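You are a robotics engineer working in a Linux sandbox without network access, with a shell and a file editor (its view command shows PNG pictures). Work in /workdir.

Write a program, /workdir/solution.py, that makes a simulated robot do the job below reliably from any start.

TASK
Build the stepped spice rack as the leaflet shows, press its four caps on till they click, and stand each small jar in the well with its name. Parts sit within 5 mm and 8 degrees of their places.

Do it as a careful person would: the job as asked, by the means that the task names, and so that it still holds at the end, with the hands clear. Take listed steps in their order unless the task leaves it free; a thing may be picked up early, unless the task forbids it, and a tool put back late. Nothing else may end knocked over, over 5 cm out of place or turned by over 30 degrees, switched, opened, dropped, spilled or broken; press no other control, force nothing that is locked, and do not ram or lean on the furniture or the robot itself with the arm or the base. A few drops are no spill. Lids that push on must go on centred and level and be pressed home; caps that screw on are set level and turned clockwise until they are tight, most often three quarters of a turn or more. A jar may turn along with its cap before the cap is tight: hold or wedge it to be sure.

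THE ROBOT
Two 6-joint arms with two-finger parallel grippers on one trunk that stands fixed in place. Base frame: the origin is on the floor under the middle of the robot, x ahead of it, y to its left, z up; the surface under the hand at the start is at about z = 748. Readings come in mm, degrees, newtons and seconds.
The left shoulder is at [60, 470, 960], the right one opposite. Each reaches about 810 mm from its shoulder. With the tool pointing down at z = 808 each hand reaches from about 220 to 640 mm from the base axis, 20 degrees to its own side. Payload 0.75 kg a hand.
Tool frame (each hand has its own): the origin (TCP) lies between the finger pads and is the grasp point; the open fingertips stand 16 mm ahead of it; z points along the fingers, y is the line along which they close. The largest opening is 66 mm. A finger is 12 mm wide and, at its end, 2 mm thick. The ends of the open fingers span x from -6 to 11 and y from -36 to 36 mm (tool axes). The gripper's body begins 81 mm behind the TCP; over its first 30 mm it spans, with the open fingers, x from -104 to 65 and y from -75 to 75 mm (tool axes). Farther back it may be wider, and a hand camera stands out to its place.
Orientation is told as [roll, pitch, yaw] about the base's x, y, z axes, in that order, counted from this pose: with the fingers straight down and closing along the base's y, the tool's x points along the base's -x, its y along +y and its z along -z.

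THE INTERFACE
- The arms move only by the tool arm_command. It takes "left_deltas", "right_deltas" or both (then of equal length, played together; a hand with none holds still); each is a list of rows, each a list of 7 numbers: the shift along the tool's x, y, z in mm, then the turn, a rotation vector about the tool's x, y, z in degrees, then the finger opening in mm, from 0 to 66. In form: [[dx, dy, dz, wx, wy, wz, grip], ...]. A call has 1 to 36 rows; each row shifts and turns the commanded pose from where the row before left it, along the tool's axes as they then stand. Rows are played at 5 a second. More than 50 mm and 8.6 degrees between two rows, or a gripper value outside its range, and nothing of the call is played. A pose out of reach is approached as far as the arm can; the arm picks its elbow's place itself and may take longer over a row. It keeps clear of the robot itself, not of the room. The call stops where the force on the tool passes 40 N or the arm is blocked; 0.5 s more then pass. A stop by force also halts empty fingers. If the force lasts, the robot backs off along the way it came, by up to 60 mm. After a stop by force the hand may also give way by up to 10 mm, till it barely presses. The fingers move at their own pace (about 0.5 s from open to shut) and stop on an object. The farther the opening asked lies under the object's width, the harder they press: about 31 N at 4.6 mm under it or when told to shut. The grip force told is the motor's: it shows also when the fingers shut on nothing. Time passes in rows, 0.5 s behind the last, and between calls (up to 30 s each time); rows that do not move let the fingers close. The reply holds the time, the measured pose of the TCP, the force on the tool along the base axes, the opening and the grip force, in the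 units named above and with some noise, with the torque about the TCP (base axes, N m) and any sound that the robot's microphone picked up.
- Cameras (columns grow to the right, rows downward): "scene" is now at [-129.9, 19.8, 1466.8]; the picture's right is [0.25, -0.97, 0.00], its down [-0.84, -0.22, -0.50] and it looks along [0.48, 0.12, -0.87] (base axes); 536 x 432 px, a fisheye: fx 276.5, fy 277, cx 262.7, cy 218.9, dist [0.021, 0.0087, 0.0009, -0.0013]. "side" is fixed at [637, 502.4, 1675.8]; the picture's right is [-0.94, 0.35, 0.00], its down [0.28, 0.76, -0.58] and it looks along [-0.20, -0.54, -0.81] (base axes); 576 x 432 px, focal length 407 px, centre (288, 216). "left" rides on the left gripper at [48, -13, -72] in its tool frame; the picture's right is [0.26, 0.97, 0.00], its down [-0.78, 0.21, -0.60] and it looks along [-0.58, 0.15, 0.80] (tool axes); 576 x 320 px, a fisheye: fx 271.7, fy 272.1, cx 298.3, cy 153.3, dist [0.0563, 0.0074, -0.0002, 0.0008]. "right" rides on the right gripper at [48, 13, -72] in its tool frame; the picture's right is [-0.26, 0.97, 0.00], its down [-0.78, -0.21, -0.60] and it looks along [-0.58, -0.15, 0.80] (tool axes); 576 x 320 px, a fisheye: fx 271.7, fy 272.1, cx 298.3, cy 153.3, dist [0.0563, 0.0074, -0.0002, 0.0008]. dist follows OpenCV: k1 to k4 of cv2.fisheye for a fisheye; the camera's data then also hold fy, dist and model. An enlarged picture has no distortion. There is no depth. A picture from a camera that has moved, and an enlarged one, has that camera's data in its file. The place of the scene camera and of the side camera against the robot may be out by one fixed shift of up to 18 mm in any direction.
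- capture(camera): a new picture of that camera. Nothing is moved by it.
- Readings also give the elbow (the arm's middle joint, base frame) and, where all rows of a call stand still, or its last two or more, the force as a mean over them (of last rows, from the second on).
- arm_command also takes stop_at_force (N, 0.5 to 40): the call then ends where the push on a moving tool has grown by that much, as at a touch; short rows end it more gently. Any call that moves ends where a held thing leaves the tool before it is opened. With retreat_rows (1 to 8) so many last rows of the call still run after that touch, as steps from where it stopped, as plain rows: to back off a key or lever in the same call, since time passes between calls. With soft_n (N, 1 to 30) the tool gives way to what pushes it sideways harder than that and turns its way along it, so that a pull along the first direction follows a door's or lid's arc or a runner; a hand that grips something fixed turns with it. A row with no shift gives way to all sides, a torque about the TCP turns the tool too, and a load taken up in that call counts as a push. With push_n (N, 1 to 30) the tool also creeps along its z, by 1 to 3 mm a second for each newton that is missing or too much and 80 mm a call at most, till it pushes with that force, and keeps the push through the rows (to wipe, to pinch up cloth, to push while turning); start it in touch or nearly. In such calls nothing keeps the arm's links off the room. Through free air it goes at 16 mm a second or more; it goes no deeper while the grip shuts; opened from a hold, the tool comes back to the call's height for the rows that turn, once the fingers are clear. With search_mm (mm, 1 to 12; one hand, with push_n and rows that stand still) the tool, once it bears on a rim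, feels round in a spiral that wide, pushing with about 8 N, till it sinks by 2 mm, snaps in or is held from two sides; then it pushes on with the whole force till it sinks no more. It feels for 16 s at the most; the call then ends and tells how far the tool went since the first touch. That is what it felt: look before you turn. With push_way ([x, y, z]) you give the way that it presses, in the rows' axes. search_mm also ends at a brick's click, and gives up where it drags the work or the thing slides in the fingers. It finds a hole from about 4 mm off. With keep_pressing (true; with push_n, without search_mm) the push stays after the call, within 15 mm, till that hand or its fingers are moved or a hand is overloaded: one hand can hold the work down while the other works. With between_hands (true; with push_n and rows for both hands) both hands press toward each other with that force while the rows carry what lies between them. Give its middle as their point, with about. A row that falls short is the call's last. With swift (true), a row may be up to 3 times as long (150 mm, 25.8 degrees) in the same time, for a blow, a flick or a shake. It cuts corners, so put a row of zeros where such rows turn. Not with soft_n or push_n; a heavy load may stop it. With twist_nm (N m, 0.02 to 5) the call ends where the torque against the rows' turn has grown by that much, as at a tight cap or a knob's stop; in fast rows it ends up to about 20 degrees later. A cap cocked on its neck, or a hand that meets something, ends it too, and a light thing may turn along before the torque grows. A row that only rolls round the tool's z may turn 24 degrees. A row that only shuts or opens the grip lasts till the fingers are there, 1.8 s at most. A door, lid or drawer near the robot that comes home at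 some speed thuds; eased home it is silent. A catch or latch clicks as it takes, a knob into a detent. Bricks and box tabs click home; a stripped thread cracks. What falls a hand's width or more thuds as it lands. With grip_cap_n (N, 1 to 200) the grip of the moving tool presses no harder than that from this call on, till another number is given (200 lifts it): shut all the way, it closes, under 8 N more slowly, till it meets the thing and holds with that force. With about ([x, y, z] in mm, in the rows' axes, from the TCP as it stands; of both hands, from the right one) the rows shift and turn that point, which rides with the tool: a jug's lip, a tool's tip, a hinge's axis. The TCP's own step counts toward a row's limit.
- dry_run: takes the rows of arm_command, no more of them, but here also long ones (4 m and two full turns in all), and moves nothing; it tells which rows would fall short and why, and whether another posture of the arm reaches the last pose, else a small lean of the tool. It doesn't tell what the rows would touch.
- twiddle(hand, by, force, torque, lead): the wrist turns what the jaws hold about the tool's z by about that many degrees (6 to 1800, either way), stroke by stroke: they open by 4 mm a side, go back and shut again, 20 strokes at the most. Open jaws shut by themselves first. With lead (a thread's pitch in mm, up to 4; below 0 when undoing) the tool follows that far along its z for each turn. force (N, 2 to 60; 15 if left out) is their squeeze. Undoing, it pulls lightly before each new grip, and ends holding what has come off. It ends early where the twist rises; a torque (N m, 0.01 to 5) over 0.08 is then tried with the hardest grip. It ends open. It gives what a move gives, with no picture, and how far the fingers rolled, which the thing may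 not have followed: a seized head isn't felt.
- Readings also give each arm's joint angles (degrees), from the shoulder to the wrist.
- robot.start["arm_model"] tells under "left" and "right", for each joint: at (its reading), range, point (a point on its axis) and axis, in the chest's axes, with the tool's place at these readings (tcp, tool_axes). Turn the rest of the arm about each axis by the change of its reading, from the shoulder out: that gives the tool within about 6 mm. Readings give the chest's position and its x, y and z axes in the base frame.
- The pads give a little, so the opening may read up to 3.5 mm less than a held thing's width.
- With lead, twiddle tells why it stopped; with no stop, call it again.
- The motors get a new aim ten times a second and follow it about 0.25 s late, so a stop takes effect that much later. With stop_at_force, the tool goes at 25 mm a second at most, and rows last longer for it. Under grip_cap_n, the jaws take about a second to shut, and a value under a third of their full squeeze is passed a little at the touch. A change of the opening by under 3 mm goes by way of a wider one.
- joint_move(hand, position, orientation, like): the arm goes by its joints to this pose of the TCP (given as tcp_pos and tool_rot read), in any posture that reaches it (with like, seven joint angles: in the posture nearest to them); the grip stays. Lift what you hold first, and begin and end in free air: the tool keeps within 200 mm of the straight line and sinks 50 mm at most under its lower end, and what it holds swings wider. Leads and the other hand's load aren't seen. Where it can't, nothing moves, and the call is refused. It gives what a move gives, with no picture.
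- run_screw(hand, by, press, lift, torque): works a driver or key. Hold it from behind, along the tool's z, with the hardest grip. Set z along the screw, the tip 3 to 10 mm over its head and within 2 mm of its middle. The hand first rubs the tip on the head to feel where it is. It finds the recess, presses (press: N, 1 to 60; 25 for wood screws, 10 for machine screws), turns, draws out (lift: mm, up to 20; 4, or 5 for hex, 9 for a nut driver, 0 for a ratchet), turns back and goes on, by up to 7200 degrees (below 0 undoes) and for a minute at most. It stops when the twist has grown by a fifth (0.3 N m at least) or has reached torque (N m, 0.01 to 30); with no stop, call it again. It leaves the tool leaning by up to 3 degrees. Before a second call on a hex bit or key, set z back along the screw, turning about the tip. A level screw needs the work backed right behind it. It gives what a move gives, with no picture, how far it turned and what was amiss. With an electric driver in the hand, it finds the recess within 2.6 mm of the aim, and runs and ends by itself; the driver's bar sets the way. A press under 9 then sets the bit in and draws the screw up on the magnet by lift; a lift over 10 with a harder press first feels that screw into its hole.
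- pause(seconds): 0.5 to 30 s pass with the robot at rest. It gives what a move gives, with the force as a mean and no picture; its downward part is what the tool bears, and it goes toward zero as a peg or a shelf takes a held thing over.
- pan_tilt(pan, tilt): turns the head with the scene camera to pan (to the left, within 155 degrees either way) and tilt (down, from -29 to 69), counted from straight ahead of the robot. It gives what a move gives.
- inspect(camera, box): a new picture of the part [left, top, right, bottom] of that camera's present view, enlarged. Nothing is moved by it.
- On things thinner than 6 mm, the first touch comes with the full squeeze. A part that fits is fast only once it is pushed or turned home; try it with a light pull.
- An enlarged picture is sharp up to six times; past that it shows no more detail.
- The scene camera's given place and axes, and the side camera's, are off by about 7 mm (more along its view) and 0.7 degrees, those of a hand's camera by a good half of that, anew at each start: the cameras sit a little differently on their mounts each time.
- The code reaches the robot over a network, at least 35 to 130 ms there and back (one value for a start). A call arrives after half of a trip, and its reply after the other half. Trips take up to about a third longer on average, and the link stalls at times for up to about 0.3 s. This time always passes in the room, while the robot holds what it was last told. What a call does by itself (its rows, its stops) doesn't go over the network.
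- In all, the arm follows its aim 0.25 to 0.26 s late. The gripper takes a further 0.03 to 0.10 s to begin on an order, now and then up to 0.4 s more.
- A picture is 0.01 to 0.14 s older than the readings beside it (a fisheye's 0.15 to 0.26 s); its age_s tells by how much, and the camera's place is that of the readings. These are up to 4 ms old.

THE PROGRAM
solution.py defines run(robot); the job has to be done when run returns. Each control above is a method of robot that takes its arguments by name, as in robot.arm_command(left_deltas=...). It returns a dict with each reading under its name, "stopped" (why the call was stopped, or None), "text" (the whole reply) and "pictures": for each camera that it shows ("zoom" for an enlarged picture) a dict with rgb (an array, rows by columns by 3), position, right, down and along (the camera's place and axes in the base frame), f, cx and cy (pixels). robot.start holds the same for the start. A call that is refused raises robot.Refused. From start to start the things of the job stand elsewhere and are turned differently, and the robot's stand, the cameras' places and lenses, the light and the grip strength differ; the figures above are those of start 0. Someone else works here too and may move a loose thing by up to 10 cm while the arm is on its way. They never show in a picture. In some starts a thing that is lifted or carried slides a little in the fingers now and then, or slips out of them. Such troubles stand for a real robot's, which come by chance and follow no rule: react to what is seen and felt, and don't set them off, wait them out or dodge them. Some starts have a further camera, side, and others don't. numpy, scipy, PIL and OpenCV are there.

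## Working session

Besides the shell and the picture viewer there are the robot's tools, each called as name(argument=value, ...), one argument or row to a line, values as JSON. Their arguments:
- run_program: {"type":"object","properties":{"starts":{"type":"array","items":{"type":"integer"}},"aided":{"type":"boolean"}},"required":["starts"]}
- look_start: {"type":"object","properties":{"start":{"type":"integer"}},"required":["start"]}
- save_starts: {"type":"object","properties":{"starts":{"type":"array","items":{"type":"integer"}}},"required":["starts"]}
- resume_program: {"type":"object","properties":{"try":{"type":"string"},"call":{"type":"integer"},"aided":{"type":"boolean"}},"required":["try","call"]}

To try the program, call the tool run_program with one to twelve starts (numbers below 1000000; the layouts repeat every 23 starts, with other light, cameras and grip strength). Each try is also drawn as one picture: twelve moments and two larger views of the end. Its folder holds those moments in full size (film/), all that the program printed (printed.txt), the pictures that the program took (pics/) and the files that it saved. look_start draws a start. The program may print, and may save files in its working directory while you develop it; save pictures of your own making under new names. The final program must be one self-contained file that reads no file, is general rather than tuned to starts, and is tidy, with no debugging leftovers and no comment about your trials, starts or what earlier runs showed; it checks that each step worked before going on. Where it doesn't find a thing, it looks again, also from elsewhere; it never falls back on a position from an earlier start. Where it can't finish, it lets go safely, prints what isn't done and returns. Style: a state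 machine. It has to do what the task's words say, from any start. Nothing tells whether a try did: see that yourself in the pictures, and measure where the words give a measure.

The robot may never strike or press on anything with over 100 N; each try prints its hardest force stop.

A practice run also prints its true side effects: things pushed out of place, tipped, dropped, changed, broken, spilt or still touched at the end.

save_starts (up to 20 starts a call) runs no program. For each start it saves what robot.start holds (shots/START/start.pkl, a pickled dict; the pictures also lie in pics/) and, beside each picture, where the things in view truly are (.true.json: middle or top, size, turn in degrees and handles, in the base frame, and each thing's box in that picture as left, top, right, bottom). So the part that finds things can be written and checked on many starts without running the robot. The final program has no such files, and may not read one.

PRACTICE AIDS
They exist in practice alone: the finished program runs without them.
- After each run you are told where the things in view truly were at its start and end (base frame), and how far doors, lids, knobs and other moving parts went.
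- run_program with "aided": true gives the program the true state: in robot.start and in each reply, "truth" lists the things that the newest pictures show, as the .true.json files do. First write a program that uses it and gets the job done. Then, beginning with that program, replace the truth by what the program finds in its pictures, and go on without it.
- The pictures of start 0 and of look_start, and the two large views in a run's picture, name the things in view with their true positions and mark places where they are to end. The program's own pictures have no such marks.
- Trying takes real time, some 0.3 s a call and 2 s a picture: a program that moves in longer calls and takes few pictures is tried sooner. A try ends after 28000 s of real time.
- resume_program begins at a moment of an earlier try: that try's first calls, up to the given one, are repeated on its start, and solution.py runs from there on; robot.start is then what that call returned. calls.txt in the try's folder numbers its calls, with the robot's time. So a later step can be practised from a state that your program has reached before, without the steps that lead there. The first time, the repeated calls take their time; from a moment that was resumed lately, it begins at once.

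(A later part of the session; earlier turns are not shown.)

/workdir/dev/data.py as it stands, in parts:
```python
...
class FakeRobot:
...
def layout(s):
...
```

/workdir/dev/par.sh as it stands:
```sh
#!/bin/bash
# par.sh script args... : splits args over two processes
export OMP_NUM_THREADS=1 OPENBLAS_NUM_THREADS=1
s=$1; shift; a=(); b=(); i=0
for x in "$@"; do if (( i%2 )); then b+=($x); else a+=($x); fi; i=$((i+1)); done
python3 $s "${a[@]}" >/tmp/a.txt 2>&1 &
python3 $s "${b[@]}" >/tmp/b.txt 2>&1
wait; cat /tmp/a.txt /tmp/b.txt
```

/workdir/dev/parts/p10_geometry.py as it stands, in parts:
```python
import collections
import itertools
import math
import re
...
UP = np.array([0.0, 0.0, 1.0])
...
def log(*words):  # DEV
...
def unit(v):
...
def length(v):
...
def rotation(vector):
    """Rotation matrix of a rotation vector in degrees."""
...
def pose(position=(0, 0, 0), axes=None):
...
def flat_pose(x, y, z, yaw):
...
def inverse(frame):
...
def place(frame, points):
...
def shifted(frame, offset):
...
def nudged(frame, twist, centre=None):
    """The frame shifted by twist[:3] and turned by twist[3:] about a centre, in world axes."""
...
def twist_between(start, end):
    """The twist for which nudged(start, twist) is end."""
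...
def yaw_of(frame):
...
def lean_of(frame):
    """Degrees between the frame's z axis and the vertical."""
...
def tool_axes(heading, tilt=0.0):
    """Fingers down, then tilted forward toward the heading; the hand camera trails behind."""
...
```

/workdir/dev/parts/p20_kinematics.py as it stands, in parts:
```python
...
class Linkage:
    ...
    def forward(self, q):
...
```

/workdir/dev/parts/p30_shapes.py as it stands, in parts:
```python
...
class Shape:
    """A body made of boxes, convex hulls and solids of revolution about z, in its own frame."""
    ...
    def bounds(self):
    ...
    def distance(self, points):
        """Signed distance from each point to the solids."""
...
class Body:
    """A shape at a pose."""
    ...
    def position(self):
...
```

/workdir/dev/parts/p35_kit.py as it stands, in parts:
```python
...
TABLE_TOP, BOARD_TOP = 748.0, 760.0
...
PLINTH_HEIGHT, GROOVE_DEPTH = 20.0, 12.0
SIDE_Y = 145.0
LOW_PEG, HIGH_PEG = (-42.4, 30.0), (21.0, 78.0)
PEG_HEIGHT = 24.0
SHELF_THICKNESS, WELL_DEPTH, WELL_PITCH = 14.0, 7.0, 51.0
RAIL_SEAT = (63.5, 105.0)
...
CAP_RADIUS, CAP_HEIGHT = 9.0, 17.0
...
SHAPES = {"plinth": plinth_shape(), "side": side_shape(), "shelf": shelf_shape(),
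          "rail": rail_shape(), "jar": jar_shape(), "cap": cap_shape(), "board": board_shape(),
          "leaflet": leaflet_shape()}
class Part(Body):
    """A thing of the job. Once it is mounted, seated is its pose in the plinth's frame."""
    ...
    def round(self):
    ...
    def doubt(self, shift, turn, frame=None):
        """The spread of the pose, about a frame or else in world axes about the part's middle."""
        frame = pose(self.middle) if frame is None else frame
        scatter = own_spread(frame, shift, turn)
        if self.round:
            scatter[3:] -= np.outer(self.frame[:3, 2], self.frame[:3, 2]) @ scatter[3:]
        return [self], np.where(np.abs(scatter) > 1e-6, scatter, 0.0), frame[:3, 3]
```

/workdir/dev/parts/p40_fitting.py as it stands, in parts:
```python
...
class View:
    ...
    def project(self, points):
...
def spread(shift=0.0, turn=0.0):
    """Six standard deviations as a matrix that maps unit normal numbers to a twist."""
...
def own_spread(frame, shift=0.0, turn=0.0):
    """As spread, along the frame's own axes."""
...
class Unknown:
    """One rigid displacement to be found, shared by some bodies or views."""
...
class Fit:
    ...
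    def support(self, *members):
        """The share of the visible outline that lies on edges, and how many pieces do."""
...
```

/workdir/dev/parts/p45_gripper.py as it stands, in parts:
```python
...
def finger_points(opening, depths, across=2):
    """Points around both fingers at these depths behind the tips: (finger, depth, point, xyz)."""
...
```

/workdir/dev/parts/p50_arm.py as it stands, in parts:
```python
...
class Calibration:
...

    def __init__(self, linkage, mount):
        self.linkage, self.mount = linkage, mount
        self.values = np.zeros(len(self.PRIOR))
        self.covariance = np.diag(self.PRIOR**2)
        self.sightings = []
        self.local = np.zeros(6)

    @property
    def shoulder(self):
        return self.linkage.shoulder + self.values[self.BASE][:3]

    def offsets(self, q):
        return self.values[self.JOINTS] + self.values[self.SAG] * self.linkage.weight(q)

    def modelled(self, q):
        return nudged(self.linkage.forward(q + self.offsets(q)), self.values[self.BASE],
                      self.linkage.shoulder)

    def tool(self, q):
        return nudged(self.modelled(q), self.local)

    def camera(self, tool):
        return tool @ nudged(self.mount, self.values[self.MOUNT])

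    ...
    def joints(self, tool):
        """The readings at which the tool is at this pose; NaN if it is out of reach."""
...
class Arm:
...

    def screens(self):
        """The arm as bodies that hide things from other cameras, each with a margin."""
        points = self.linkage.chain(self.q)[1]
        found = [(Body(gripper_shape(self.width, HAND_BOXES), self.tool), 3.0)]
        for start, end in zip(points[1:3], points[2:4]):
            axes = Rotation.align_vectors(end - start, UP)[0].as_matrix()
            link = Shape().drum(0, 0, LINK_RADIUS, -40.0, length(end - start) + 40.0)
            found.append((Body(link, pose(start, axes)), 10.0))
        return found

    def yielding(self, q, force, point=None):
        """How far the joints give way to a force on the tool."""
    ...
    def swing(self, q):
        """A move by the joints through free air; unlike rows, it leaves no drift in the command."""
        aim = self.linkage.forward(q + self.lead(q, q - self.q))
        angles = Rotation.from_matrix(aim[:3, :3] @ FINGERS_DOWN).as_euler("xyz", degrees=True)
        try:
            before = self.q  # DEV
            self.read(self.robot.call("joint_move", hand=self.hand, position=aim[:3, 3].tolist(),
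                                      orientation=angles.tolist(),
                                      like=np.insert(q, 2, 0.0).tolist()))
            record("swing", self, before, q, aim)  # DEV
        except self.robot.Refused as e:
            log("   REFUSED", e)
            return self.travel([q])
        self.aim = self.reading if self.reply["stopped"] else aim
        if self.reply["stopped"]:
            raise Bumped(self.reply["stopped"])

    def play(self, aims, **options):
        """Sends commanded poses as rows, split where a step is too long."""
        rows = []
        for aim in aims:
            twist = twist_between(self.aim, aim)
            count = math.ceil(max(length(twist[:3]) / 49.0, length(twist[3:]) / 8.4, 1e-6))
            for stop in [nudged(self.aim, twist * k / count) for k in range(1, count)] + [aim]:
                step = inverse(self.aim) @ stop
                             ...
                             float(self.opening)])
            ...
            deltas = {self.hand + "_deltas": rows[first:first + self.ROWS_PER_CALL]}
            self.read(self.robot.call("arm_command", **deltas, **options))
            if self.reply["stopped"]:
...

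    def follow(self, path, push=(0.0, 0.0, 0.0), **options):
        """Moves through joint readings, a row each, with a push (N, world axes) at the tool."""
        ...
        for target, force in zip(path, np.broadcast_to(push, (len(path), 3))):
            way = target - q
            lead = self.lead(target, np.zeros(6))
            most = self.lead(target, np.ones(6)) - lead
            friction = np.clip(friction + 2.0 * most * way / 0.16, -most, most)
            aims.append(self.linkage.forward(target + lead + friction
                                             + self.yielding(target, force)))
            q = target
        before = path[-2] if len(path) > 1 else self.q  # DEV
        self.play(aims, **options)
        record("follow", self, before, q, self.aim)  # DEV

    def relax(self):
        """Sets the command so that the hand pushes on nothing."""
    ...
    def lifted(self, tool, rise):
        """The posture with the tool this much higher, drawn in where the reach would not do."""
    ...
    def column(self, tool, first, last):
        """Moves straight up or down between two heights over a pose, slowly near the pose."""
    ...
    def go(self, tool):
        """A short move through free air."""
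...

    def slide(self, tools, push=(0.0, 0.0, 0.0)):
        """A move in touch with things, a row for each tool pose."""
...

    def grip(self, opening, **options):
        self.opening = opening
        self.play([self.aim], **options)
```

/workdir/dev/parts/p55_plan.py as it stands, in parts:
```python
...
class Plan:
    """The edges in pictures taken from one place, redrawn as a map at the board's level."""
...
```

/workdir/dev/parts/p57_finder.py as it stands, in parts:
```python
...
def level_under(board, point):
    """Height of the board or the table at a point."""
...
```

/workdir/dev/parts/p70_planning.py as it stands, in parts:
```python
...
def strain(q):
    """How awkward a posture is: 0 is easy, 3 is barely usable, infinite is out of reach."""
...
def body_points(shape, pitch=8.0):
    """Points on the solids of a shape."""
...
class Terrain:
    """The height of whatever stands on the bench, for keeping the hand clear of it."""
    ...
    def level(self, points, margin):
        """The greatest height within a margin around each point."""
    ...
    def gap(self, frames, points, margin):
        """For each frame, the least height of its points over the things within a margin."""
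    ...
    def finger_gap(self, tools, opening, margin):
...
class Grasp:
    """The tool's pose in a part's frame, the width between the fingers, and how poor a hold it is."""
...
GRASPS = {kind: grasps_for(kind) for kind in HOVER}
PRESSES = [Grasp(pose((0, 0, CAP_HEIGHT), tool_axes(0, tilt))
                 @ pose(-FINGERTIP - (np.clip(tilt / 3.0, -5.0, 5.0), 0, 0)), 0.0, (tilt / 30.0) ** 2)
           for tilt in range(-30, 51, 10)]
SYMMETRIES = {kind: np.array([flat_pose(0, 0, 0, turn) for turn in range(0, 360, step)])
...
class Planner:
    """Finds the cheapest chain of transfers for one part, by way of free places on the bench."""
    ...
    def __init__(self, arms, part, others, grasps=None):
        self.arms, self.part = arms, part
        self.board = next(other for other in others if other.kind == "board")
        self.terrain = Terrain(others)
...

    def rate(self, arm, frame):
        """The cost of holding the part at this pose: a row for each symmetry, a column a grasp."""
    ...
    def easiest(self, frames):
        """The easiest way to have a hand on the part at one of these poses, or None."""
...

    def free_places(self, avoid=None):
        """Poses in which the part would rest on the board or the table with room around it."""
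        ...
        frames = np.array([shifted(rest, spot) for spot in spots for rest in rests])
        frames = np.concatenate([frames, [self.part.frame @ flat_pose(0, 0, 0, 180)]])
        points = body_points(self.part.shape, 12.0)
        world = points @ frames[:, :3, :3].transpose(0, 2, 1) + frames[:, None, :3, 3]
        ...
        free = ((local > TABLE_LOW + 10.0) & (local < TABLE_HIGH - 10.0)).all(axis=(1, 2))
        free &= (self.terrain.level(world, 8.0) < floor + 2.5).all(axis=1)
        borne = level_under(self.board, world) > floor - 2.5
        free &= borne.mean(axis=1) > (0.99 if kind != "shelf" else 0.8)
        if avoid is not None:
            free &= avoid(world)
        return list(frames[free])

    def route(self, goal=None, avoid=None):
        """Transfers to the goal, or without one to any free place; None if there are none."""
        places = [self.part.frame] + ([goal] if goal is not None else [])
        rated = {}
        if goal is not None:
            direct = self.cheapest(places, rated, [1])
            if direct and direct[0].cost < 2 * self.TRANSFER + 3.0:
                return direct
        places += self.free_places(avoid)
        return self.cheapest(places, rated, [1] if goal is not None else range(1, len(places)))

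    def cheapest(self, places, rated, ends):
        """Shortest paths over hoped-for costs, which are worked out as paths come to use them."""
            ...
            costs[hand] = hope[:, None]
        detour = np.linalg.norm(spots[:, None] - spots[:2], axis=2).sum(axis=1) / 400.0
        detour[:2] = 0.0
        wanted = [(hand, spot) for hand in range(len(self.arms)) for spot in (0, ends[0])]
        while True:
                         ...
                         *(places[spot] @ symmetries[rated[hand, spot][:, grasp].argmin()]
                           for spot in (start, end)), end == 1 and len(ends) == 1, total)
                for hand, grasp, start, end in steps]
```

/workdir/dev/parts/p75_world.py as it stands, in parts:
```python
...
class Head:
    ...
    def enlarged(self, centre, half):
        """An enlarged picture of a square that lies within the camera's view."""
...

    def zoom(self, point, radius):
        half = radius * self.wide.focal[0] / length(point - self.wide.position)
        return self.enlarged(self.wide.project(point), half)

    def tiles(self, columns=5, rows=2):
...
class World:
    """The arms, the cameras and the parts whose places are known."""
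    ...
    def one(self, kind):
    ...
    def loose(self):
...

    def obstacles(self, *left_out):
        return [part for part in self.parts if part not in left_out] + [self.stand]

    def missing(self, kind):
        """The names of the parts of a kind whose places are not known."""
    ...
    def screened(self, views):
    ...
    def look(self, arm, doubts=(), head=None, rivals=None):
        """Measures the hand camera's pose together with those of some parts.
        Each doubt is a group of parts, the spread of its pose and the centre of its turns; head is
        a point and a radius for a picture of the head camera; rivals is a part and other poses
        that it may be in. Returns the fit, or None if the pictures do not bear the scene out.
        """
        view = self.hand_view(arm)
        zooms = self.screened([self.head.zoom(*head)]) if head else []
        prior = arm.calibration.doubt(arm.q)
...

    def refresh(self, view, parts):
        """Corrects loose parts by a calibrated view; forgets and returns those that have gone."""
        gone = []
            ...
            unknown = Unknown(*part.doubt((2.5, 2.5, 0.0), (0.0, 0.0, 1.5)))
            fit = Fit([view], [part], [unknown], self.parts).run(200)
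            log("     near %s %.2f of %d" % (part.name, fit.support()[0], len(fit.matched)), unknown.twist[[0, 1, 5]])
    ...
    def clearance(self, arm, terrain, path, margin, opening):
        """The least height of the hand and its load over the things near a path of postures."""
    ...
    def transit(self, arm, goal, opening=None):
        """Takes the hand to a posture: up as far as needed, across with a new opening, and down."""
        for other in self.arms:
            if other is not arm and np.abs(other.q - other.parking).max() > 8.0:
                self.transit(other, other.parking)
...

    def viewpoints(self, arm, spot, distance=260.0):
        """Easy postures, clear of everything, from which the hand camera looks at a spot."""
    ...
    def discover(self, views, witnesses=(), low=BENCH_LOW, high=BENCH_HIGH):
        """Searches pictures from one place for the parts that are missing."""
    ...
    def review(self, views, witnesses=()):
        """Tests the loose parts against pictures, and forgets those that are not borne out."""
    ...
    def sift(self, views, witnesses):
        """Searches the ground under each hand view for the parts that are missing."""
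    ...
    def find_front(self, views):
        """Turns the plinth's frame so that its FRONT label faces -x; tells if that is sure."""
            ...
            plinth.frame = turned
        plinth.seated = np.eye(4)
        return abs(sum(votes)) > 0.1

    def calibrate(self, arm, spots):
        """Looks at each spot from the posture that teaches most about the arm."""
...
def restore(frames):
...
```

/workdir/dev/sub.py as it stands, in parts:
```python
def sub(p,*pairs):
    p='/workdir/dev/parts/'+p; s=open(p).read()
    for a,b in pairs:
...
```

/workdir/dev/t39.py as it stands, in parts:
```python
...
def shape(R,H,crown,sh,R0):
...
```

```bash
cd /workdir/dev
cat > parts/p80_seats.py <<'E'
# ----------------------------------------------------------------------------------------------
# The leaflet's steps, and the motions by which a part is worked into its place
# ----------------------------------------------------------------------------------------------

# How a kind of part is mounted: the points at which it goes in, the kind that carries it, and the
# heights over its seat at which it first touches, at which it sticks if it is not lined up, down to
# which it is tried, and under which it counts as home.
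Joint = collections.namedtuple("Joint", "feet carrier entry stuck tried home")
ENDS = ((0, SIDE_Y, 0), (0, -SIDE_Y, 0))
JOINTS = {"side": Joint(((75, 0, 0), (-75, 0, 0)), "plinth", GROOVE_DEPTH, GROOVE_DEPTH, 5.5, 4.5),
          "shelf": Joint(ENDS, "side", PEG_HEIGHT, PEG_HEIGHT, 16.0, 6.0),
          "rail": Joint(ENDS, "side", 20.0, 10.0, 3.0, 4.5),
          "jar": Joint(((0, 0, 0),), "shelf", WELL_DEPTH, WELL_DEPTH, 0.0, 4.0),
          "cap": Joint(((0, 0, 0),), "side", PEG_HEIGHT - SHELF_THICKNESS, 7.0, 0.0, 10.0)}


class Seat:
    """A part's place in the plinth's frame, and the part once it is there."""

    def __init__(self, kind, name, position, words):
        self.kind, self.name, self.words = kind, name, words
        self.frame = pose(position)
        self.feet = place(self.frame, JOINTS[kind].feet)
        self.part = None


def leaflet_seats():
    """All places, in the order in which the leaflet has them filled."""
    floor = PLINTH_HEIGHT - GROOVE_DEPTH
    ends = {"left": SIDE_Y, "right": -SIDE_Y}
    tiers = {"light shelf": LOW_PEG, "dark shelf": HIGH_PEG}
    seats = [Seat("side", "side", (0, y, floor), f"{end} side") for end, y in ends.items()]
    seats += [Seat("shelf", name, (x, 0, floor + z), name) for name, (x, z) in tiers.items()]
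    seats += [Seat("cap", "cap", (x, y, floor + z + SHELF_THICKNESS), f"{end} cap of the {name}")
              for name, (x, z) in tiers.items() for end, y in ends.items()]
    seats.append(Seat("rail", "rail", (RAIL_SEAT[0], 0, floor + RAIL_SEAT[1]), "rail"))
    for name, (x, z) in reversed(tiers.items()):
        height = floor + z + SHELF_THICKNESS - WELL_DEPTH
        seats += [Seat("jar", spice, (x, (well - 2) * WELL_PITCH, height), f"{spice} jar")
                  for well, spice in enumerate(reversed(WELLS[name]))]
    return seats


class Socket:
    """A seat as it stands now: it follows the measured poses of the parts that carry it.

    Offsets are in the rack's axes, a row for each foot; spin is the part's turn in its seat.
    """

    BACK = np.array([1.0, 0.0, 0.0])
    RAIL_ROLL = -8.0

    def __init__(self, seat, rack, spin):
        self.seat, self.rack, self.spin = seat, rack, spin
        self.plinth, self.joint, self.count = rack[0], JOINTS[seat.kind], len(seat.feet)
        bearers = [part for part in rack if part.kind == self.joint.carrier]
        self.carriers = [min(bearers, key=lambda part: part.shape.distance(
            place(inverse(part.seated), [foot]))[0]) for foot in seat.feet]

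    def anchors(self):
        """How far each opening is from where the plinth alone would have it."""
        into, mouths = inverse(self.plinth.frame), self.seat.feet + self.joint.entry * UP
        return np.array([place(into @ part.frame @ inverse(part.seated), mouth) - mouth
                         for part, mouth in zip(self.carriers, mouths)])

    def frame(self, offsets, roll=0.0):
        """The part's pose with its feet at these offsets, rolled about the line of the openings."""
        offsets = self.anchors() + offsets
        span = self.seat.feet[0] - self.seat.feet[-1]
        turn = np.degrees(np.cross(span, offsets[0] - offsets[-1]) / max(span @ span, 1.0))
        rolled = nudged(np.eye(4), np.r_[0, 0, 0, roll * unit(span)], self.joint.stuck * UP)
        moved = nudged(self.seat.frame, np.r_[offsets.mean(axis=0), turn])
        return self.plinth.frame @ moved @ rolled @ self.spin

    def over(self, heights):
        return self.frame(np.multiply.outer(heights, UP))

    def miss(self, frame):
        """The offsets of a part at this pose."""
        feet = place(inverse(self.plinth.frame) @ frame @ inverse(self.spin), self.joint.feet)
        return feet - self.seat.feet - self.anchors()

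    def holds(self, frame, height):
        """Whether a part at this pose is in line with the openings and under a height."""
        miss = self.miss(frame)
        return np.abs(miss[:, :2]).max() < 3.8 and miss[:, 2].max() < height

    def doubts(self):
        """Sets the mounted parts back to their seats, and tells how they may have shifted."""
        for part in self.rack:
            part.frame = self.plinth.frame @ part.seated
        frame = self.plinth.frame
        return [(self.rack, own_spread(frame, (1.5, 1.5, 0.0), (0.0, 0.0, 0.4)), frame[:3, 3])] + [
            part.doubt((0.5, 0.4, 0.0), (0.6 * (part.kind == "side"), 0.0, 0.15), part.frame)
            for part in dict.fromkeys(self.carriers) if part is not self.plinth]

    def rivals(self, lowest):
        """The poses in which each foot has either sunk to a height or stayed on top."""
        levels = sorted({lowest, self.joint.stuck, self.joint.entry})
        return [self.over(heights) for heights in itertools.product(levels, repeat=self.count)]

    def approach(self, rise):
        """A pose over the openings; a shelf keeps to the front, clear of the step behind it."""
        return self.frame((self.joint.entry + rise) * UP
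                          - 7.0 * (self.seat.kind == "shelf") * self.BACK)

    def way_in(self, first, attempt):
        """Poses from just over the openings down: each foot in turn feels for its own and sinks.

        Later attempts aim a little to one side or another. The rail comes rolled forward and
        too far back, so that its lower edge catches in the notches as it is drawn to the front.
        """
        kind, entry = self.seat.kind, self.joint.entry
        along = unit(self.seat.feet[0] - self.seat.feet[-1]) if self.count > 1 else np.eye(3)[1]
        across = np.cross(UP, along)
        leading = (np.arange(self.count) == first)[:, None]
        aside = 1.3 * (attempt > 2) * rotation((0, 0, 150.0 * attempt))[:, 0]
        lag, roll = (2.5 * self.BACK, self.RAIL_ROLL) if kind == "rail" else (0.0, 0.0)
        rows = [(entry + 2.5 + 4.0 * ~leading) * UP + lag]

        def move(offsets, steps):
            rows.extend(np.linspace(rows[-1], offsets + 0.0 * rows[-1], steps + 1)[1:])

        def sweep(way):
            rows.extend([rows[-1] + share * way for share in (0.5, 1, 0.3, -0.3, -1, -0.5, 0)])

        move(rows[-1] - 4.5 * UP, 3)
        if kind in ("side", "shelf", "jar"):
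            sweep(1.8 * across * leading)
        if kind in ("side", "rail", "jar"):
            sweep(2.0 * along)
        if self.count > 1:
            move((entry - 2.0 - 3.0 * leading) * UP + lag, 3)
            sweep(2.5 * along if kind == "rail" else 2.5 * across * ~leading)
        if kind == "rail":
            move(8.5 * UP + lag, 4)
            move(7.0 * UP - lag, 6)
            sweep(2.5 * along)
            sweep(1.5 * self.BACK * (2.0 * leading - 1.0))
        move(self.joint.tried * UP, 4)
        rolls = roll * np.minimum(np.arange(len(rows))[::-1] / 3.0, 1.0)
        return [self.frame(offsets + aside, turn) for offsets, turn in zip(rows, rolls)]

    def way_out(self, frame):
        """Poses that lift a part straight off the openings and level it."""
        miss = self.miss(frame)
        clear = miss * (1, 1, 0) + (self.joint.entry + 7.0) * UP
        return [self.frame(offsets) for offsets in np.linspace(miss, clear, 7)[1:]]


E
cat > parts/p90_machine.py <<'E'
# ----------------------------------------------------------------------------------------------
# The state machine
# ----------------------------------------------------------------------------------------------

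class Builder:
    """Each state does one piece of the work, checks it, and returns the state that follows."""

    LOOKOUTS = ((30, 60), (-60, 130), (-90, 20), (-70, 290), (80, 300), (-60, 450), (100, 450),
                (170, 300))
    PULLS = (0.0, 20.0, 30.0, 41.0)
    PRESSING = (8.0, 14.0, 20.0, 26.0)

    def __init__(self, robot):
        self.world = World(robot)
        self.seats = leaflet_seats()
        self.site = self.seat = self.part = self.transfer = self.socket = None
        self.tries = collections.Counter()
        self.pressed = {}

    def run(self, state):
        while state:
            self.checkpoint(state)  # DEV
            try:
                state = state()
            except Bumped:
                log("  BUMPED", __import__("sys").exc_info()[1])
                state = self.recover

    def checkpoint(self, state):  # DEV
        pass  # DEV

    def again(self, what, limit):
        """Counts a try at something for the present seat; false once there have been too many."""
        self.tries[self.seat, what] += 1
        return self.tries[self.seat, what] <= limit

    @property
    def arm(self):
        return self.transfer.arm

    def lookouts(self, arm):
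        spots = [(x, y * arm.side, 0) for x, y in self.LOOKOUTS]
        return place(self.world.one("board").frame, spots)

    # Finding things

    def survey(self):
        """Finds the parts with the head camera, and calibrates both arms against them."""
        world = self.world
        if not self.again("survey", 3):
            return self.finish
        tiles = world.survey()
        if tiles is None or world.missing("plinth"):
            return self.survey
        views = [view for arm in world.arms for view in world.calibrate(arm, self.lookouts(arm))]
        world.review(tiles, views)
        if any(world.missing(kind) for kind in STOCK):
            world.sift(views, tiles + views)
        if not (world.find_front(tiles) or world.find_front(views)):
            return self.survey
        log("missing", {k: world.missing(k) for k in STOCK if world.missing(k)})
        self.site = self.best_site()
        return self.choose

    def search(self):
        """Finds the rack and the missing parts with the head camera, then from over the bench."""
        world = self.world
        if not self.again("search", 8):
            return self.finish
        world.park()
        tiles = world.screened(world.head.tiles())
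        world.follow_rack(tiles)
        world.discover(tiles)
        for arm in world.arms:
            for spot in self.lookouts(arm):
                if not self.seat or self.candidates():
                    return self.choose
                views = world.calibrate(arm, [spot])
                world.sift(views, views + tiles)
        return self.choose

    def candidates(self):
        """The loose parts for the present seat; one that is already at the seat goes first."""
        parts = [part for part in self.world.loose() if part.name == self.seat.name]
        return [part for part in parts if length(part.position - self.goal[:3, 3]) < 30.0] or parts

    @property
    def goal(self):
        return self.world.one("plinth").frame @ self.seat.frame

    # Setting the plinth within reach

    def best_site(self):
        """Where, at most a few centimetres nearer, the plinth's seats are easiest to reach."""
        world, costs = self.world, {}
        plinth, board = world.one("plinth"), world.one("board")
        for pull in self.PULLS:
            frame = shifted(plinth.frame, (-pull, 0.0, 0.0))
            if pull and Terrain([board]).gap(frame[None], body_points(plinth.shape), 4.0)[0] < -5.0:
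                break
            built = world.obstacles(plinth, *world.loose()) + [Part("plinth", frame)]
            costs[pull] = 3.0 * (pull > 0.0) + pull / 20.0
            for seat in self.seats:
                part = Part(seat.kind, frame @ seat.frame)
                transfer = Planner(world.arms, part, built).easiest([part.frame])
                costs[pull] += transfer.cost if transfer else 40.0
                built.append(part)
        log("site", np.round(plinth.position), {k: round(float(v)) for k, v in costs.items()})
        return plinth.position - (min(costs, key=costs.get), 0.0, 0.0)

    def draw_near(self):
        """Slides the bare plinth to its site, with fingertips pressed on its top."""
        world, plinth = self.world, self.world.one("plinth")
        way = self.site - plinth.position
        ground = Terrain([Part("plinth", shifted(plinth.frame, way))], floor=0.0)
        for part in world.loose():
            if ground.level(place(part.frame, body_points(part.shape)), 6.0).any():
                return self.move_aside(part, [Body(Shape().box((-150, -190, 0), (150, 190, 20)),
                                                   plinth.frame)])
        top = plinth.position + PLINTH_HEIGHT * UP
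        self.transfer = world.touch([top + ahead * unit(way) for ahead in (55, 0, -55)], plinth)
        if not self.transfer or not self.again("draw", 5):
            self.site = None
            return self.choose
        arm, tool = self.arm, self.transfer.start @ self.transfer.grasp.tool
        world.transit(arm, arm.lifted(tool, 30.0), 0.0)
        fit = world.look(arm, [plinth.doubt((2.0, 2.0, 0.0), (0.0, 0.0, 0.5))], plinth)
        if not fit or fit.doubted:
            return self.search
        way = self.site - plinth.position
        arm.column(tool, 30.0, 0.0)
        arm.lean(tool, -12.0 * UP)
        touched = arm.tool
        log("DRAW", arm.hand, way, "tilt %.0f" % (180 - lean_of(tool)), (touched - tool)[:3, 3], arm.force)
        arm.slide([shifted(touched, share * way) for share in np.linspace(0.0, 1.0, 12)],
                  6.0 * unit(way) - 12.0 * UP)
        log("  drawn", (arm.tool - touched)[:3, 3], arm.force)
        plinth.frame = shifted(plinth.frame, (arm.tool - touched)[:3, 3] * (1, 1, 0))
        arm.relax()
        arm.column(arm.tool, 0.0, 40.0)
        world.follow_rack(world.screened([world.head.zoom(plinth, 60.0)]))
        log("  left to go", self.site - plinth.position, yaw_of(plinth.frame))
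        return self.choose

    # Bringing a part

    def choose(self):
        """Takes the next step of the leaflet and plans how a part gets there."""
        world = self.world
        self.seat = next((seat for seat in self.seats if seat.part is None), None)
        if self.site is not None and length(self.site - world.one("plinth").position) > 4.0:
            return self.draw_near
        self.site = None
        if self.unclicked():
            return self.press
        if self.seat is None:
            return self.inspect
        if not self.candidates():
            return self.search
        routes = [(route, part) for part in self.candidates()
                  if (route := Planner(world.arms, part, world.obstacles(part)).route(self.goal))]
        if not routes:
            return self.make_way
        route, self.part = min(routes, key=lambda entry: entry[0][0].cost)
        self.transfer = route[0]
        log("STEP", self.seat.words, "cost %.1f" % route[0].cost, [(t.arm.hand, *np.round(t.end[:2, 3]).tolist()) for t in route], "grasp", np.round(self.transfer.grasp.tool[:3, 3]), "tilt %.0f" % (180 - lean_of(route[-1].end @ route[-1].grasp.tool)))
        return self.fetch

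    def make_way(self):
        """Finds the neighbour that leaves the hand no room at a part or at its seat."""
        world, wanted = self.world, self.candidates()[0]
        ends = [wanted, Body(wanted.shape, self.goal)]
        nearest = sorted((part for part in world.loose() if part is not wanted), key=lambda part: min(
            end.shape.distance(place(inverse(end.frame), [part.middle]))[0] for end in ends))[:5]
        for count, part in enumerate(nearest, 1):
            others = world.obstacles(wanted, *nearest[:count])
            if Planner(world.arms, wanted, others).route(self.goal):
                low, high = wanted.shape.bounds()
                room = Shape().box(low - 90.0, high + 90.0)
                return self.move_aside(part, [Body(room, end.frame) for end in ends])
        world.parts.remove(wanted)
        return self.search

    def move_aside(self, part, reserved):
        route = Planner(self.world.arms, part, self.world.obstacles(part)).route(None, reserved)
        if not route:
            self.world.parts.remove(part)
            return self.search
        self.part, self.transfer = part, route[0]
        log("ASIDE", part.name, np.round(part.position), [(t.arm.hand, *np.round(t.end[:2, 3]).tolist()) for t in route])
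        return self.fetch

    def fetch(self):
        """Goes to the part, makes sure that it is still there, and takes it."""
        world, arm, part, grasp = self.world, self.arm, self.part, self.transfer.grasp
        if not self.again("fetch", 16):
            return self.finish
        part.frame = self.transfer.start
        tool = part.frame @ grasp.tool
        opening = Terrain(world.obstacles(part)).opening(tool, grasp.width)
        rises = np.arange(25.0, 120.0, 5.0)
        tools = np.array([shifted(tool, rise * UP) for rise in rises])
        rise = rises[np.argmax(Terrain([part]).finger_gap(tools, opening, 14.0) > 10.0)]
        world.transit(arm, arm.lifted(tool, rise), opening)
        fit = world.look(arm, [part.resting_doubt()], None if part.round else part)
        if not fit or fit.doubted:
            return self.lose
        if world.refresh(fit.views[:1], world.neighbours(part, tool[:3, 3])):
            return self.search
        if length(part.position - self.transfer.start[:3, 3]) > 6.0:
            return self.choose
        tool = part.frame @ grasp.tool
        arm.column(tool, rise, 0.0)
        fit = world.look(arm, [part.doubt((1.0, 1.0, 0.3), (0.0, 0.0, 0.7))])
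        if not fit or fit.doubted:
            arm.column(tool, 0.0, rise)
            return self.lose
        tool = part.frame @ grasp.tool
        log("  before closing", twist_between(np.eye(4), inverse(tool) @ arm.tool))
        if length(twist_between(tool, arm.tool)[:3]) > 2.0:
            arm.slide([tool] * 2)
        offset = twist_between(np.eye(4), inverse(tool) @ arm.tool)
        arm.grip(0.0)
        log("  width", arm.width)
        if not -5.0 < arm.width - grasp.width < 2.5:
            arm.grip(opening)
            arm.column(tool, 0.0, rise)
            return self.lose
        arm.held = part
        arm.grasp = grasp.tool @ nudged(np.eye(4), offset * (1, 0, 1, 0, 1, 0))
        arm.column(arm.tool, 0.0, 30.0)
        return self.carry

    def lose(self):
        """The part is not where it was thought to be."""
        self.world.parts.remove(self.part)
        return self.search

    def holding(self):
        return self.arm.width > self.transfer.grasp.width - 6.0

    def weigh_up(self, doubts=(), rivals=(), head=False):
        """Measures how the part sits in the fingers; false if that cannot be seen."""
        arm, part = self.arm, self.part
        part.frame = arm.load
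        axes = rotation((0, 0, yaw_of(arm.tool @ flat_pose(0, 0, 0, 90)) - 90.0))
        shift = (0.7, 1.5, 1.5) if part.round else (1.7, 1.2, 1.7)
        doubt = part.doubt(shift, (1.0, 2.5, 1.0), pose(place(arm.tool, FINGERTIP), axes))
        slid = [shifted(part.frame, -depth * UP) for depth in (5.0, 10.0, 15.0, 21.0)]
        fit = self.world.look(arm, [doubt, *doubts], part if head or not part.round else None,
                              (part, [*rivals, *slid]))
        return bool(fit) and not any(group in fit.doubted for group in ([part], self.world.rack()))

    def carry(self):
        """Takes the part to over its seat, or puts it down where it can be taken anew."""
        world, arm, part, end = self.world, self.arm, self.part, self.transfer.end
        if self.transfer.final:
            self.socket = Socket(self.seat, world.rack(), inverse(self.goal) @ end)
            world.transit(arm, arm.lifted(self.socket.approach(12.0) @ arm.grasp, 13.0))
            return self.insert
        world.transit(arm, arm.lifted(end @ arm.grasp, 25.0))
        if not self.weigh_up() and not self.holding():
            return self.recover
        arm.column(end @ arm.grasp, 25.0, -1.0)
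        self.let_go(shifted(end, (arm.load - end)[:3, 3] * (1, 1, 0)))
        fit = world.look(arm, [part.resting_doubt()])
        return self.choose if fit and not fit.doubted else self.lose

    def let_go(self, frame):
        arm, part = self.arm, self.part
        tool, part.frame = arm.tool, frame
        arm.relax()
        arm.grip(Terrain(self.world.obstacles(part)).opening(tool, self.transfer.grasp.width))
        arm.held = None
        arm.column(tool, 0.0, 35.0)

    # Mounting it

    def insert(self):
        """Lines the part up over its seat by sight, works it in, and sees whether it went in."""
        arm, part, socket, joint = self.arm, self.part, self.socket, self.socket.joint
        attempt = self.tries[self.seat, self.transfer] + 1
        head = attempt > 1 and part.kind != "cap"
        if not self.again(self.transfer, 8) or not self.weigh_up(socket.doubts(), head=head):
            return self.recover
        ways = [socket.way_in(first, attempt) for first in range(socket.count)]
        first = int(np.argmin([arm.effort(way[0] @ arm.grasp, place(socket.plinth.frame, foot))
                               for way, foot in zip(ways, self.seat.feet)]))
        hover, *way = ways[first]
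        if part.kind == "shelf" and socket.miss(arm.load)[:, 2].max() > joint.entry + 15.0:
            arm.go(socket.approach(11.0) @ arm.grasp)
        for _ in range(3):
            arm.go(hover @ arm.grasp)
            error = socket.miss(arm.load) - socket.miss(hover)
            log("  hover miss", first, error.round(1).tolist())
            if np.abs(error[first, :2]).max() < 0.9:
                break
        arm.slide([frame @ arm.grasp for frame in way])
        felt = arm.load
        log("  felt", socket.miss(felt).round(1).tolist())
        seen = self.weigh_up(socket.doubts(), socket.rivals(joint.tried), head)
        log("  IN?", seen, socket.miss(arm.load).round(1).tolist())
        signs = [arm.load] * seen + [felt] * part.round
        if not (self.holding() and signs
                and all(socket.holds(frame, joint.stuck - 2.8) for frame in signs)):
            arm.slide([frame @ arm.grasp for frame in socket.way_out(arm.load)])
            return self.insert
        if joint.tried:
            heights = np.linspace(joint.tried, -1.5, round(joint.tried / 3) + 2)[1:]
            arm.slide([socket.over(height) @ arm.grasp for height in heights])
            log("  sunk", socket.miss(arm.load).round(1).tolist())
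        self.let_go(socket.over(0.0))
        return self.check

    def check(self):
        """Sees whether the part stays in its seat; a doubtful sight is checked from elsewhere."""
        world, arm, part, socket = self.world, self.arm, self.part, self.socket
        sightings = []
        for view in range(4):
            part.frame = socket.over(0.0)
            if view and not world.visit(arm, part.middle, 190.0, view):
                break
            play = part.doubt(*((2.5, 3.0) if view > 1 else (1.0, 0.7)))
            fit = world.look(arm, [play, *socket.doubts()], part if view or not part.round else None,
                             (part, socket.rivals(0.0)[1:]))
            if fit and [part] not in fit.doubted:
                log("  STAYS", socket.miss(part.frame).round(1).tolist())
                if socket.holds(part.frame, socket.joint.home):
                    self.seat.part, part.seated = part, self.seat.frame @ socket.spin
                    return self.choose
                sightings.append(part.frame)
                if len(sightings) == 2:
                    break
        if not sightings:
            return self.lose
        part.frame = sightings[-1]
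        return self.choose

    def unclicked(self):
        """Seats of caps not yet pressed, or pressed before one was heard to come off."""
        sounds = self.world.robot.sounds
        seats = [seat for seat in self.seats if seat.kind == "cap" and seat.part]
        owing = sounds["snap"] - sounds["pop"] < len(seats)
        return [seat for seat in seats if seat.part not in self.pressed
                or (owing and self.pressed[seat.part] < sounds["pop"])]

    def press(self):
        """Presses a cap with shut fingertips, harder and harder, until it clicks."""
        world, sounds, seat = self.world, self.world.robot.sounds, self.unclicked()[-1]
        cap, socket = seat.part, Socket(seat, world.rack(), np.eye(4))
        self.transfer = world.touch([place(socket.over(0.0), CAP_HEIGHT * UP)], cap)
        if not self.transfer or not self.again(("press", seat), 6):
            return self.finish
        log("PRESS", seat.words, self.arm.hand, "%.1f" % self.transfer.cost, dict(sounds))
        arm, tool = self.arm, self.transfer.start @ self.transfer.grasp.tool
        touch = inverse(socket.over(0.0)) @ tool
        world.transit(arm, arm.lifted(tool, 25.0), 0.0)
        fit = world.look(arm, socket.doubts())
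        if not fit or world.rack() in fit.doubted:
            return self.recover
        tool, snaps = socket.over(0.0) @ touch, sounds["snap"]
        arm.go(shifted(tool, 10.0 * UP))
        arm.column(tool, 10.0, 0.0)
        for force in self.PRESSING:
            arm.lean(tool, -force * UP)
            height = (arm.tool - tool)[2, 3]
            log("  press", force, (arm.tool - tool)[:3, 3], arm.force)
            if sounds["snap"] > snaps or height < -6.0:
                break
        arm.relax()
        arm.column(tool, 0.0, 30.0)
        if sounds["snap"] > snaps or -6.0 < height < 4.5:
            self.pressed[cap] = sounds["pop"]
            return self.choose
        self.seat, self.part, self.socket = seat, cap, socket
        seat.part = cap.seated = None
        self.pressed.pop(cap, None)
        cap.frame = socket.over(height)
        return self.check if height < 0.0 else self.choose

    # Troubles, and the end

    def recover(self):
        """Backs off after something unforeseen; a part still held is put down to be taken anew."""
        world = self.world
        if not self.again("recover", 8):
            return self.finish
        for arm in world.arms:
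            if not arm.parked:
                arm.relax()
                if arm.held and not self.holding():
                    world.parts.remove(arm.held)
                    arm.held = None
                if not arm.held and arm.width > arm.opening + 3.0:
                    arm.grip(min(arm.width + 8.0, FULL_OPENING))
                arm.column(arm.tool, 0.0, 30.0)
        if not world.rack():
            return self.survey
        if not any(arm.held for arm in world.arms):
            return self.search
        arm, part = self.arm, self.part
        if world.follow_rack(world.screened([world.head.zoom(world.one("plinth"), 100.0)])):
            return self.carry
        planner = Planner([arm], part, world.obstacles(part),
                          [Grasp(arm.grasp, self.transfer.grasp.width, 0.0)])
        transfer = planner.put_down()
        if not transfer:
            return self.finish
        self.transfer = transfer
        return self.carry

    def inspect(self):
        """With the hands out of the way, sees that every jar still stands in its well."""
        world = self.world
        world.park()
        views = world.screened([world.head.zoom(world.one("plinth"), 30.0)])
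        world.follow_rack(views)
        gone = world.refresh(views, [seat.part for seat in self.seats if seat.kind == "jar"])
        for seat in self.seats:
            if seat.part in gone:
                seat.part = None
        return self.choose if gone else self.finish

    def finish(self):
        """Lets go of anything still held, takes the hands away, and tells what is not done."""
        world = self.world
        with contextlib.suppress(Bumped):
            if any(arm.held for arm in world.arms):
                arm, terrain = self.arm, Terrain(world.obstacles(self.part))
                drop = world.clearance(arm, terrain, arm.q[None], 0.0, arm.width)
                arm.column(shifted(arm.tool, -max(drop, 0.0) * UP), max(drop, 0.0), 0.0)
                self.let_go(arm.load)
            world.park()
        undone = [seat.words for seat in self.seats if seat.part is None]
        undone += ["click of the " + seat.words for seat in self.unclicked()]
        print("Not done: " + ", ".join(undone) if undone else "The rack is built and filled.")


def run(robot):
    builder = Builder(robot)
    builder.run(builder.survey)
E
cat > /tmp/e1.py <<'E'
import sys; sys.path.insert(0,'/workdir/dev')
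from sub import sub
sub('p10_geometry.py',("import collections\n","import collections\nimport contextlib\n"))
sub('p35_kit.py',("""        return [self], np.where(np.abs(scatter) > 1e-6, scatter, 0.0), frame[:3, 3]
""","""        return [self], np.where(np.abs(scatter) > 1e-6, scatter, 0.0), frame[:3, 3]

    def resting_doubt(self):
        \"\"\"The doubt about a loose part that has not been seen from nearby.\"\"\"
        if self.round:
            return self.doubt((3.0, 3.0, 0.7), (0.0, 0.0, 5.0))
        shift = {"rail": (2.5, 6.0, 0.7), "shelf": (3.0, 3.0, 1.5), "side": (3.0, 3.0, 0.7)}
        return self.doubt(shift[self.kind], (0.5, 3.0 * (self.kind == "shelf"), 1.5), self.frame)
"""))
sub('p50_arm.py',
("""    def screens(self):""","""    @property
    def parked(self):
        return np.abs(self.q - self.parking).max() < 8.0

    def effort(self, tool, point):
        \"\"\"Ranks tool poses by their strain, and like ones by how far from the camera a point is.\"\"\"
        return strain(self.calibration.joints(tool)) + 0.002 * place(inverse(tool), point)[0]

    def screens(self):"""),
("except self.robot.Refused as e:\n            log(\"   REFUSED\", e)","except self.robot.Refused:\n            log(\"   REFUSED\", __import__('sys').exc_info()[1])"),
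("""    def grip(self, opening, **options):
        self.opening = opening
        self.play([self.aim], **options)""","""    def lean(self, tool, push):
        \"\"\"Pushes (N, world axes) on what the tool touches at this pose.\"\"\"
        q = self.calibration.joints(tool)
        give = self.yielding(q, push)
        self.play([self.linkage.forward(q + self.lead(q, give) + give)] * 2)

    def grip(self, opening):
        self.opening = opening
        self.play([self.aim])"""),
("def play(self, aims, **options):","def play(self, aims):"),("**deltas, **options))","**deltas))"),
("push=(0.0, 0.0, 0.0), **options):","push=(0.0, 0.0, 0.0)):"),("self.play(aims, **options)","self.play(aims)"),
("""            way = target - q
            lead = self.lead(target, np.zeros(6))""","""            give = self.yielding(target, force)
            way = np.where(np.abs(target - q) < 0.02, give, target - q) if force.any() else target - q
            lead = self.lead(target, np.zeros(6))"""),
("""target + lead + friction
                                             + self.yielding(target, force)))""","target + lead + friction + give))"))
sub('p70_planning.py',
("""PRESSES = [Grasp(pose((0, 0, CAP_HEIGHT), tool_axes(0, tilt))
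                 @ pose(-FINGERTIP - (np.clip(tilt / 3.0, -5.0, 5.0), 0, 0)), 0.0, (tilt / 30.0) ** 2)
           for tilt in range(-30, 51, 10)]""","""TOUCHES = [Grasp(pose(axes=tool_axes(0, tilt)) @ pose(-FINGERTIP - (np.clip(tilt / 3, -5, 5), 0, 0)),
                 0.0, (tilt / 30.0) ** 2) for tilt in range(-30, 51, 10)]"""),
("self.arms, self.part = arms, part\n","self.arms, self.part, self.others = arms, part, others\n"),
("def free_places(self, avoid=None):","def free_places(self, reserved=()):"),
("""        frames = np.concatenate([frames, [self.part.frame @ flat_pose(0, 0, 0, 180)]])
""",""),
("free &= (self.terrain.level(world, 8.0) < floor + 2.5).all(axis=1)","free &= (Terrain([*self.others, *reserved]).level(world, 8.0) < floor + 2.5).all(axis=1)"),
("""        if avoid is not None:
            free &= avoid(world)
        return list(frames[free])
""","""        return list(frames[free])

    def put_down(self):
        \"\"\"A transfer to a near place for a held part, which ends before the fingers touch down.\"\"\"
        grasp = self.grasps[0]
        tips = place(grasp.tool, finger_points(grasp.width, (0.0, 16.0), 4).reshape(-1, 3))
        places = sorted(self.free_places(), key=lambda f: length(f[:3, 3] - self.part.position))
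        lowest = [place(frame, tips)[:, 2].min() - level_under(self.board, frame[:3, 3])
                  for frame in places]
        return self.easiest([shifted(frame, max(1.0 - height, 0.0) * UP)
                             for frame, height in zip(places, lowest)])
"""),
("def route(self, goal=None, avoid=None):","def route(self, goal=None, reserved=()):"),
("""        places += self.free_places(avoid)
        return self.cheapest(places, rated, [1] if goal is not None else range(1, len(places)))
""","""        places += self.free_places(reserved)
        return self.cheapest(places, rated, goal is not None) if len(places) > 1 else None
"""),
("direct = self.cheapest(places, rated, [1])","direct = self.cheapest(places, rated, True)"),
("def cheapest(self, places, rated, ends):","def cheapest(self, places, rated, to_goal):"),
("""        detour = np.linalg.norm(spots[:, None] - spots[:2], axis=2).sum(axis=1) / 400.0
        detour[:2] = 0.0
""","""        ends = [1] if to_goal else range(1, len(places))
        detour = np.linalg.norm(spots[:, None] - spots[:1 + to_goal], axis=2).sum(axis=1) / 400.0
        detour[:1 + to_goal] = 0.0
"""),
("end == 1 and len(ends) == 1, total)","to_goal and end == 1, total)"))
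sub('p75_world.py',
("""    def zoom(self, point, radius):
        half = radius * self.wide.focal[0] / length(point - self.wide.position)
        return self.enlarged(self.wide.project(point), half)
""","""    def zoom(self, part, margin=0.0):
        \"\"\"An enlarged picture of a part and this much around it.\"\"\"
        radius = 0.62 * length(np.subtract(*part.shape.bounds())) + margin
        half = radius * self.wide.focal[0] / length(part.middle - self.wide.position)
        return self.enlarged(self.wide.project(part.middle), half)
"""),
("""    def obstacles(self, *left_out):""","""    def neighbours(self, part, point):
        return [other for other in self.loose() if other is not part
                and other.shape.distance(place(inverse(other.frame), [point]))[0] < 70.0]

    def obstacles(self, *left_out):"""),
("""head is
        a point and a radius for a picture of the head camera; rivals is a part and other poses
        that it may be in. Returns the fit, or None if the pictures do not bear the scene out.""","""head is
        a part that the head camera is to show too; rivals is a part and other poses that it may
        be in. Returns the fit, or None if the pictures do not bear the scene out."""),
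("self.head.zoom(*head)","self.head.zoom(head)"),
("""    def refresh(self, view, parts):
        \"\"\"Corrects loose parts by a calibrated view; forgets and returns those that have gone.\"\"\"""","""    def follow_rack(self, views):
        \"\"\"Finds the rack anew in pictures of the head camera; tells whether it had been moved.\"\"\"
        rack, was = self.rack(), self.one("plinth").frame
        others = [part for part in self.parts if not part.mounted]
        rests = [flat_pose(0, 0, BOARD_TOP, yaw_of(was) + turn) for turn in range(-40, 41, 2)]
        plan = Plan(views, was[:2, 3] - 380.0, was[:2, 3] + 380.0)
        found = []
        for frame in [was, *plan.search(SHAPES["plinth"], rests, was[:2, 3] - 120.0,
                                        was[:2, 3] + 120.0, 4, pieces=80)]:
            restore({part: frame @ part.seated for part in rack})
            fit = Fit(views, rack, [Unknown(rack, spread((2.5, 2.5, 0), (0, 0, 0.8)))], others)
            found.append((fit.run(400).support()[0] + 0.08 * (frame is was), rack[0].frame))
        share, frame = max(found, key=lambda entry: entry[0])
        log("  rack", [(round(s, 2), twist_between(was, f)[[0, 1, 5]].round(1).tolist()) for s, f in found[:3]])
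        frame = frame if share > 0.45 else was
        restore({part: frame @ part.seated for part in rack})
        return np.abs(twist_between(was, frame) * (1, 1, 1, 3, 3, 3)).max() > 3.5

    def refresh(self, views, parts):
        \"\"\"Corrects parts by calibrated views; forgets and returns those that have gone.\"\"\""""),
("Fit([view], [part], [unknown], self.parts)","Fit(views, [part], [unknown], self.parts)"),
("if other is not arm and np.abs(other.q - other.parking).max() > 8.0:","if other is not arm and not other.parked:"),
("""    def viewpoints(self, arm, spot, distance=260.0):""","""    def park(self):
        for arm in self.arms:
            if not arm.parked:
                self.transit(arm, arm.parking)

    def touch(self, points, part):
        \"\"\"The easiest way to set shut fingertips on one of these points of a part, or None.\"\"\"
        frames = [pose(point) for point in points]
        planner = Planner(self.arms, Part("cap", frames[0]), self.obstacles(part), TOUCHES)
        return planner.easiest(frames)

    def visit(self, arm, spot, distance, number):
        \"\"\"Takes the hand camera to the viewpoint of that number, if there is one.\"\"\"
        options = self.viewpoints(arm, spot, distance) or self.viewpoints(arm, spot)
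        if options:
            self.transit(arm, options[round(0.382 * number * len(options)) % len(options)],
                         FULL_OPENING)
        return bool(options)

    def viewpoints(self, arm, spot, distance=260.0):"""),
("""        plinth.seated = np.eye(4)
        return abs(sum(votes)) > 0.1""","""        if abs(sum(votes)) > 0.1:
            plinth.seated = np.eye(4)
        return plinth.mounted"""))
E
python3 /tmp/e1.py; python3 -c "import lib"; cat > t24.py <<'E'
from data import *
import sys,time
R=FakeRobot()
for arg in sys.argv[1:]:
    s,*d=map(int,arg.split(',')); B=Builder(R); W=B.world; arms=W.arms; W.parts=layout(s); pl=W.one('plinth'); out=[]; t0=time.time()
    pl.seated=np.eye(4); x0=pl.position[0]
    pl.frame=shifted(pl.frame,(*d,0)) if d else shifted(pl.frame,B.best_site()-pl.position)
    P=W.obstacles()
    g=Terrain([pl],floor=0.); out+=['BLOCK '+p.name for p in W.loose() if g.level(place(p.frame,body_points(p.shape)),6.).any()]
    for seat in leaflet_seats():
        name=seat.name; G=pl.frame@seat.frame; C=[p for p in P if p.name==name and not p.mounted]
        if not C: P.append(Part('cap',G)); P[-1].seated=G; continue
        rs=[(Planner(arms,p,[o for o in P if o is not p]).route(G),p) for p in sorted(C,key=lambda p:length(p.position-G[:3,3]))[:2]]
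        ok=[(r,p) for r,p in rs if r]
        if ok:
            r,p=min(ok,key=lambda e:e[0][0].cost); c=r[0].cost-5*len(r)
            if c>3.5 or len(r)>2 or (len(r)>1 and not p.round): out.append('%s %s%.0f'%(name[:4],''.join(t.arm.hand[0] for t in r),c))
        else:
            p=rs[0][1]; pp=Planner(arms,p,[o for o in P if o is not p]); a=min(pp.rate(a,p.frame).min() for a in arms); b=min(pp.rate(a,G).min() for a in arms)
            out.append('%s FAIL(%.0f,%.0f)'%(name[:4],a,b))
        p.frame=G; p.seated=G
    print(arg,'(%d%+d,%d,%d)'%(x0,pl.position[0]-x0,pl.position[1],yaw_of(pl.frame)),', '.join(out),flush=True)
E
timeout 570 bash par.sh t24.py $(seq 0 22)
```

```text
0 (550-41,-60,0) BLOCK cap, dark ll7, cap FAIL(inf,0), rail l5, cinn r10
2 (550-41,40,0) BLOCK salt, cinn rl4
4 (500+0,90,0) side r4, cap FAIL(inf,0), cap rl7, cap FAIL(inf,0), papr l4
6 (500+0,90,0) side r4, cap FAIL(inf,0), popp rl8
8 (550-41,40,0) cap FAIL(inf,0), cap FAIL(inf,0)
10 (543-41,-62,0) dark l4, cap rr5, cap rr6, cap FAIL(inf,0), rail l4
12 (618-41,96,-174) BLOCK cap, ligh ll10, cap FAIL(1,inf), cap l7, curr r4, turm rl10, dill FAIL(0,inf), papr FAIL(0,inf), salt FAIL(0,inf)
14 (591-41,95,0) side rr4, dark ll3, cap FAIL(inf,0), rail l4, rose r12, suma r5, dill r7, salt rl4
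16 (600-41,40,0) side rr2, dark l8, cap FAIL(inf,0), rail l7, cinn rl8, papr r9
18 (500+0,90,0) side r4, cap rl7
20 (500+0,-10,0) ligh l6, cap rr5, cap rl7
22 (550-41,40,0) BLOCK salt
1 (514+0,78,0) cap l4, cap FAIL(inf,0), cap FAIL(inf,0)
3 (553-41,-26,-1) dark l6, cap r6, cap rr5, rail l4, pepp rr8
5 (550-41,40,0) rose rr14
7 (550-41,-60,0) dark l10, cap r4, cap FAIL(inf,0), rail l5, dill r4
9 (551-41,-6,1) dark l4, cap rl10
11 (544+0,90,0) side rr2, cinn l5
13 (500+0,-10,0) dark l4, cap rr5, cap FAIL(inf,0), popp r7
15 (490-30,99,175) cap FAIL(inf,0), turm rrl10, dill l4, papr r5
17 (505+0,-2,-1) cinn rl6
19 (606-41,76,-2) side rr4, dark ll5, cap r6, cap FAIL(inf,0), rail l12, suma r4, cinn l9, dill r5, salt rl5
21 (552-41,37,0) cap rl11, curr r7, salt l6
```

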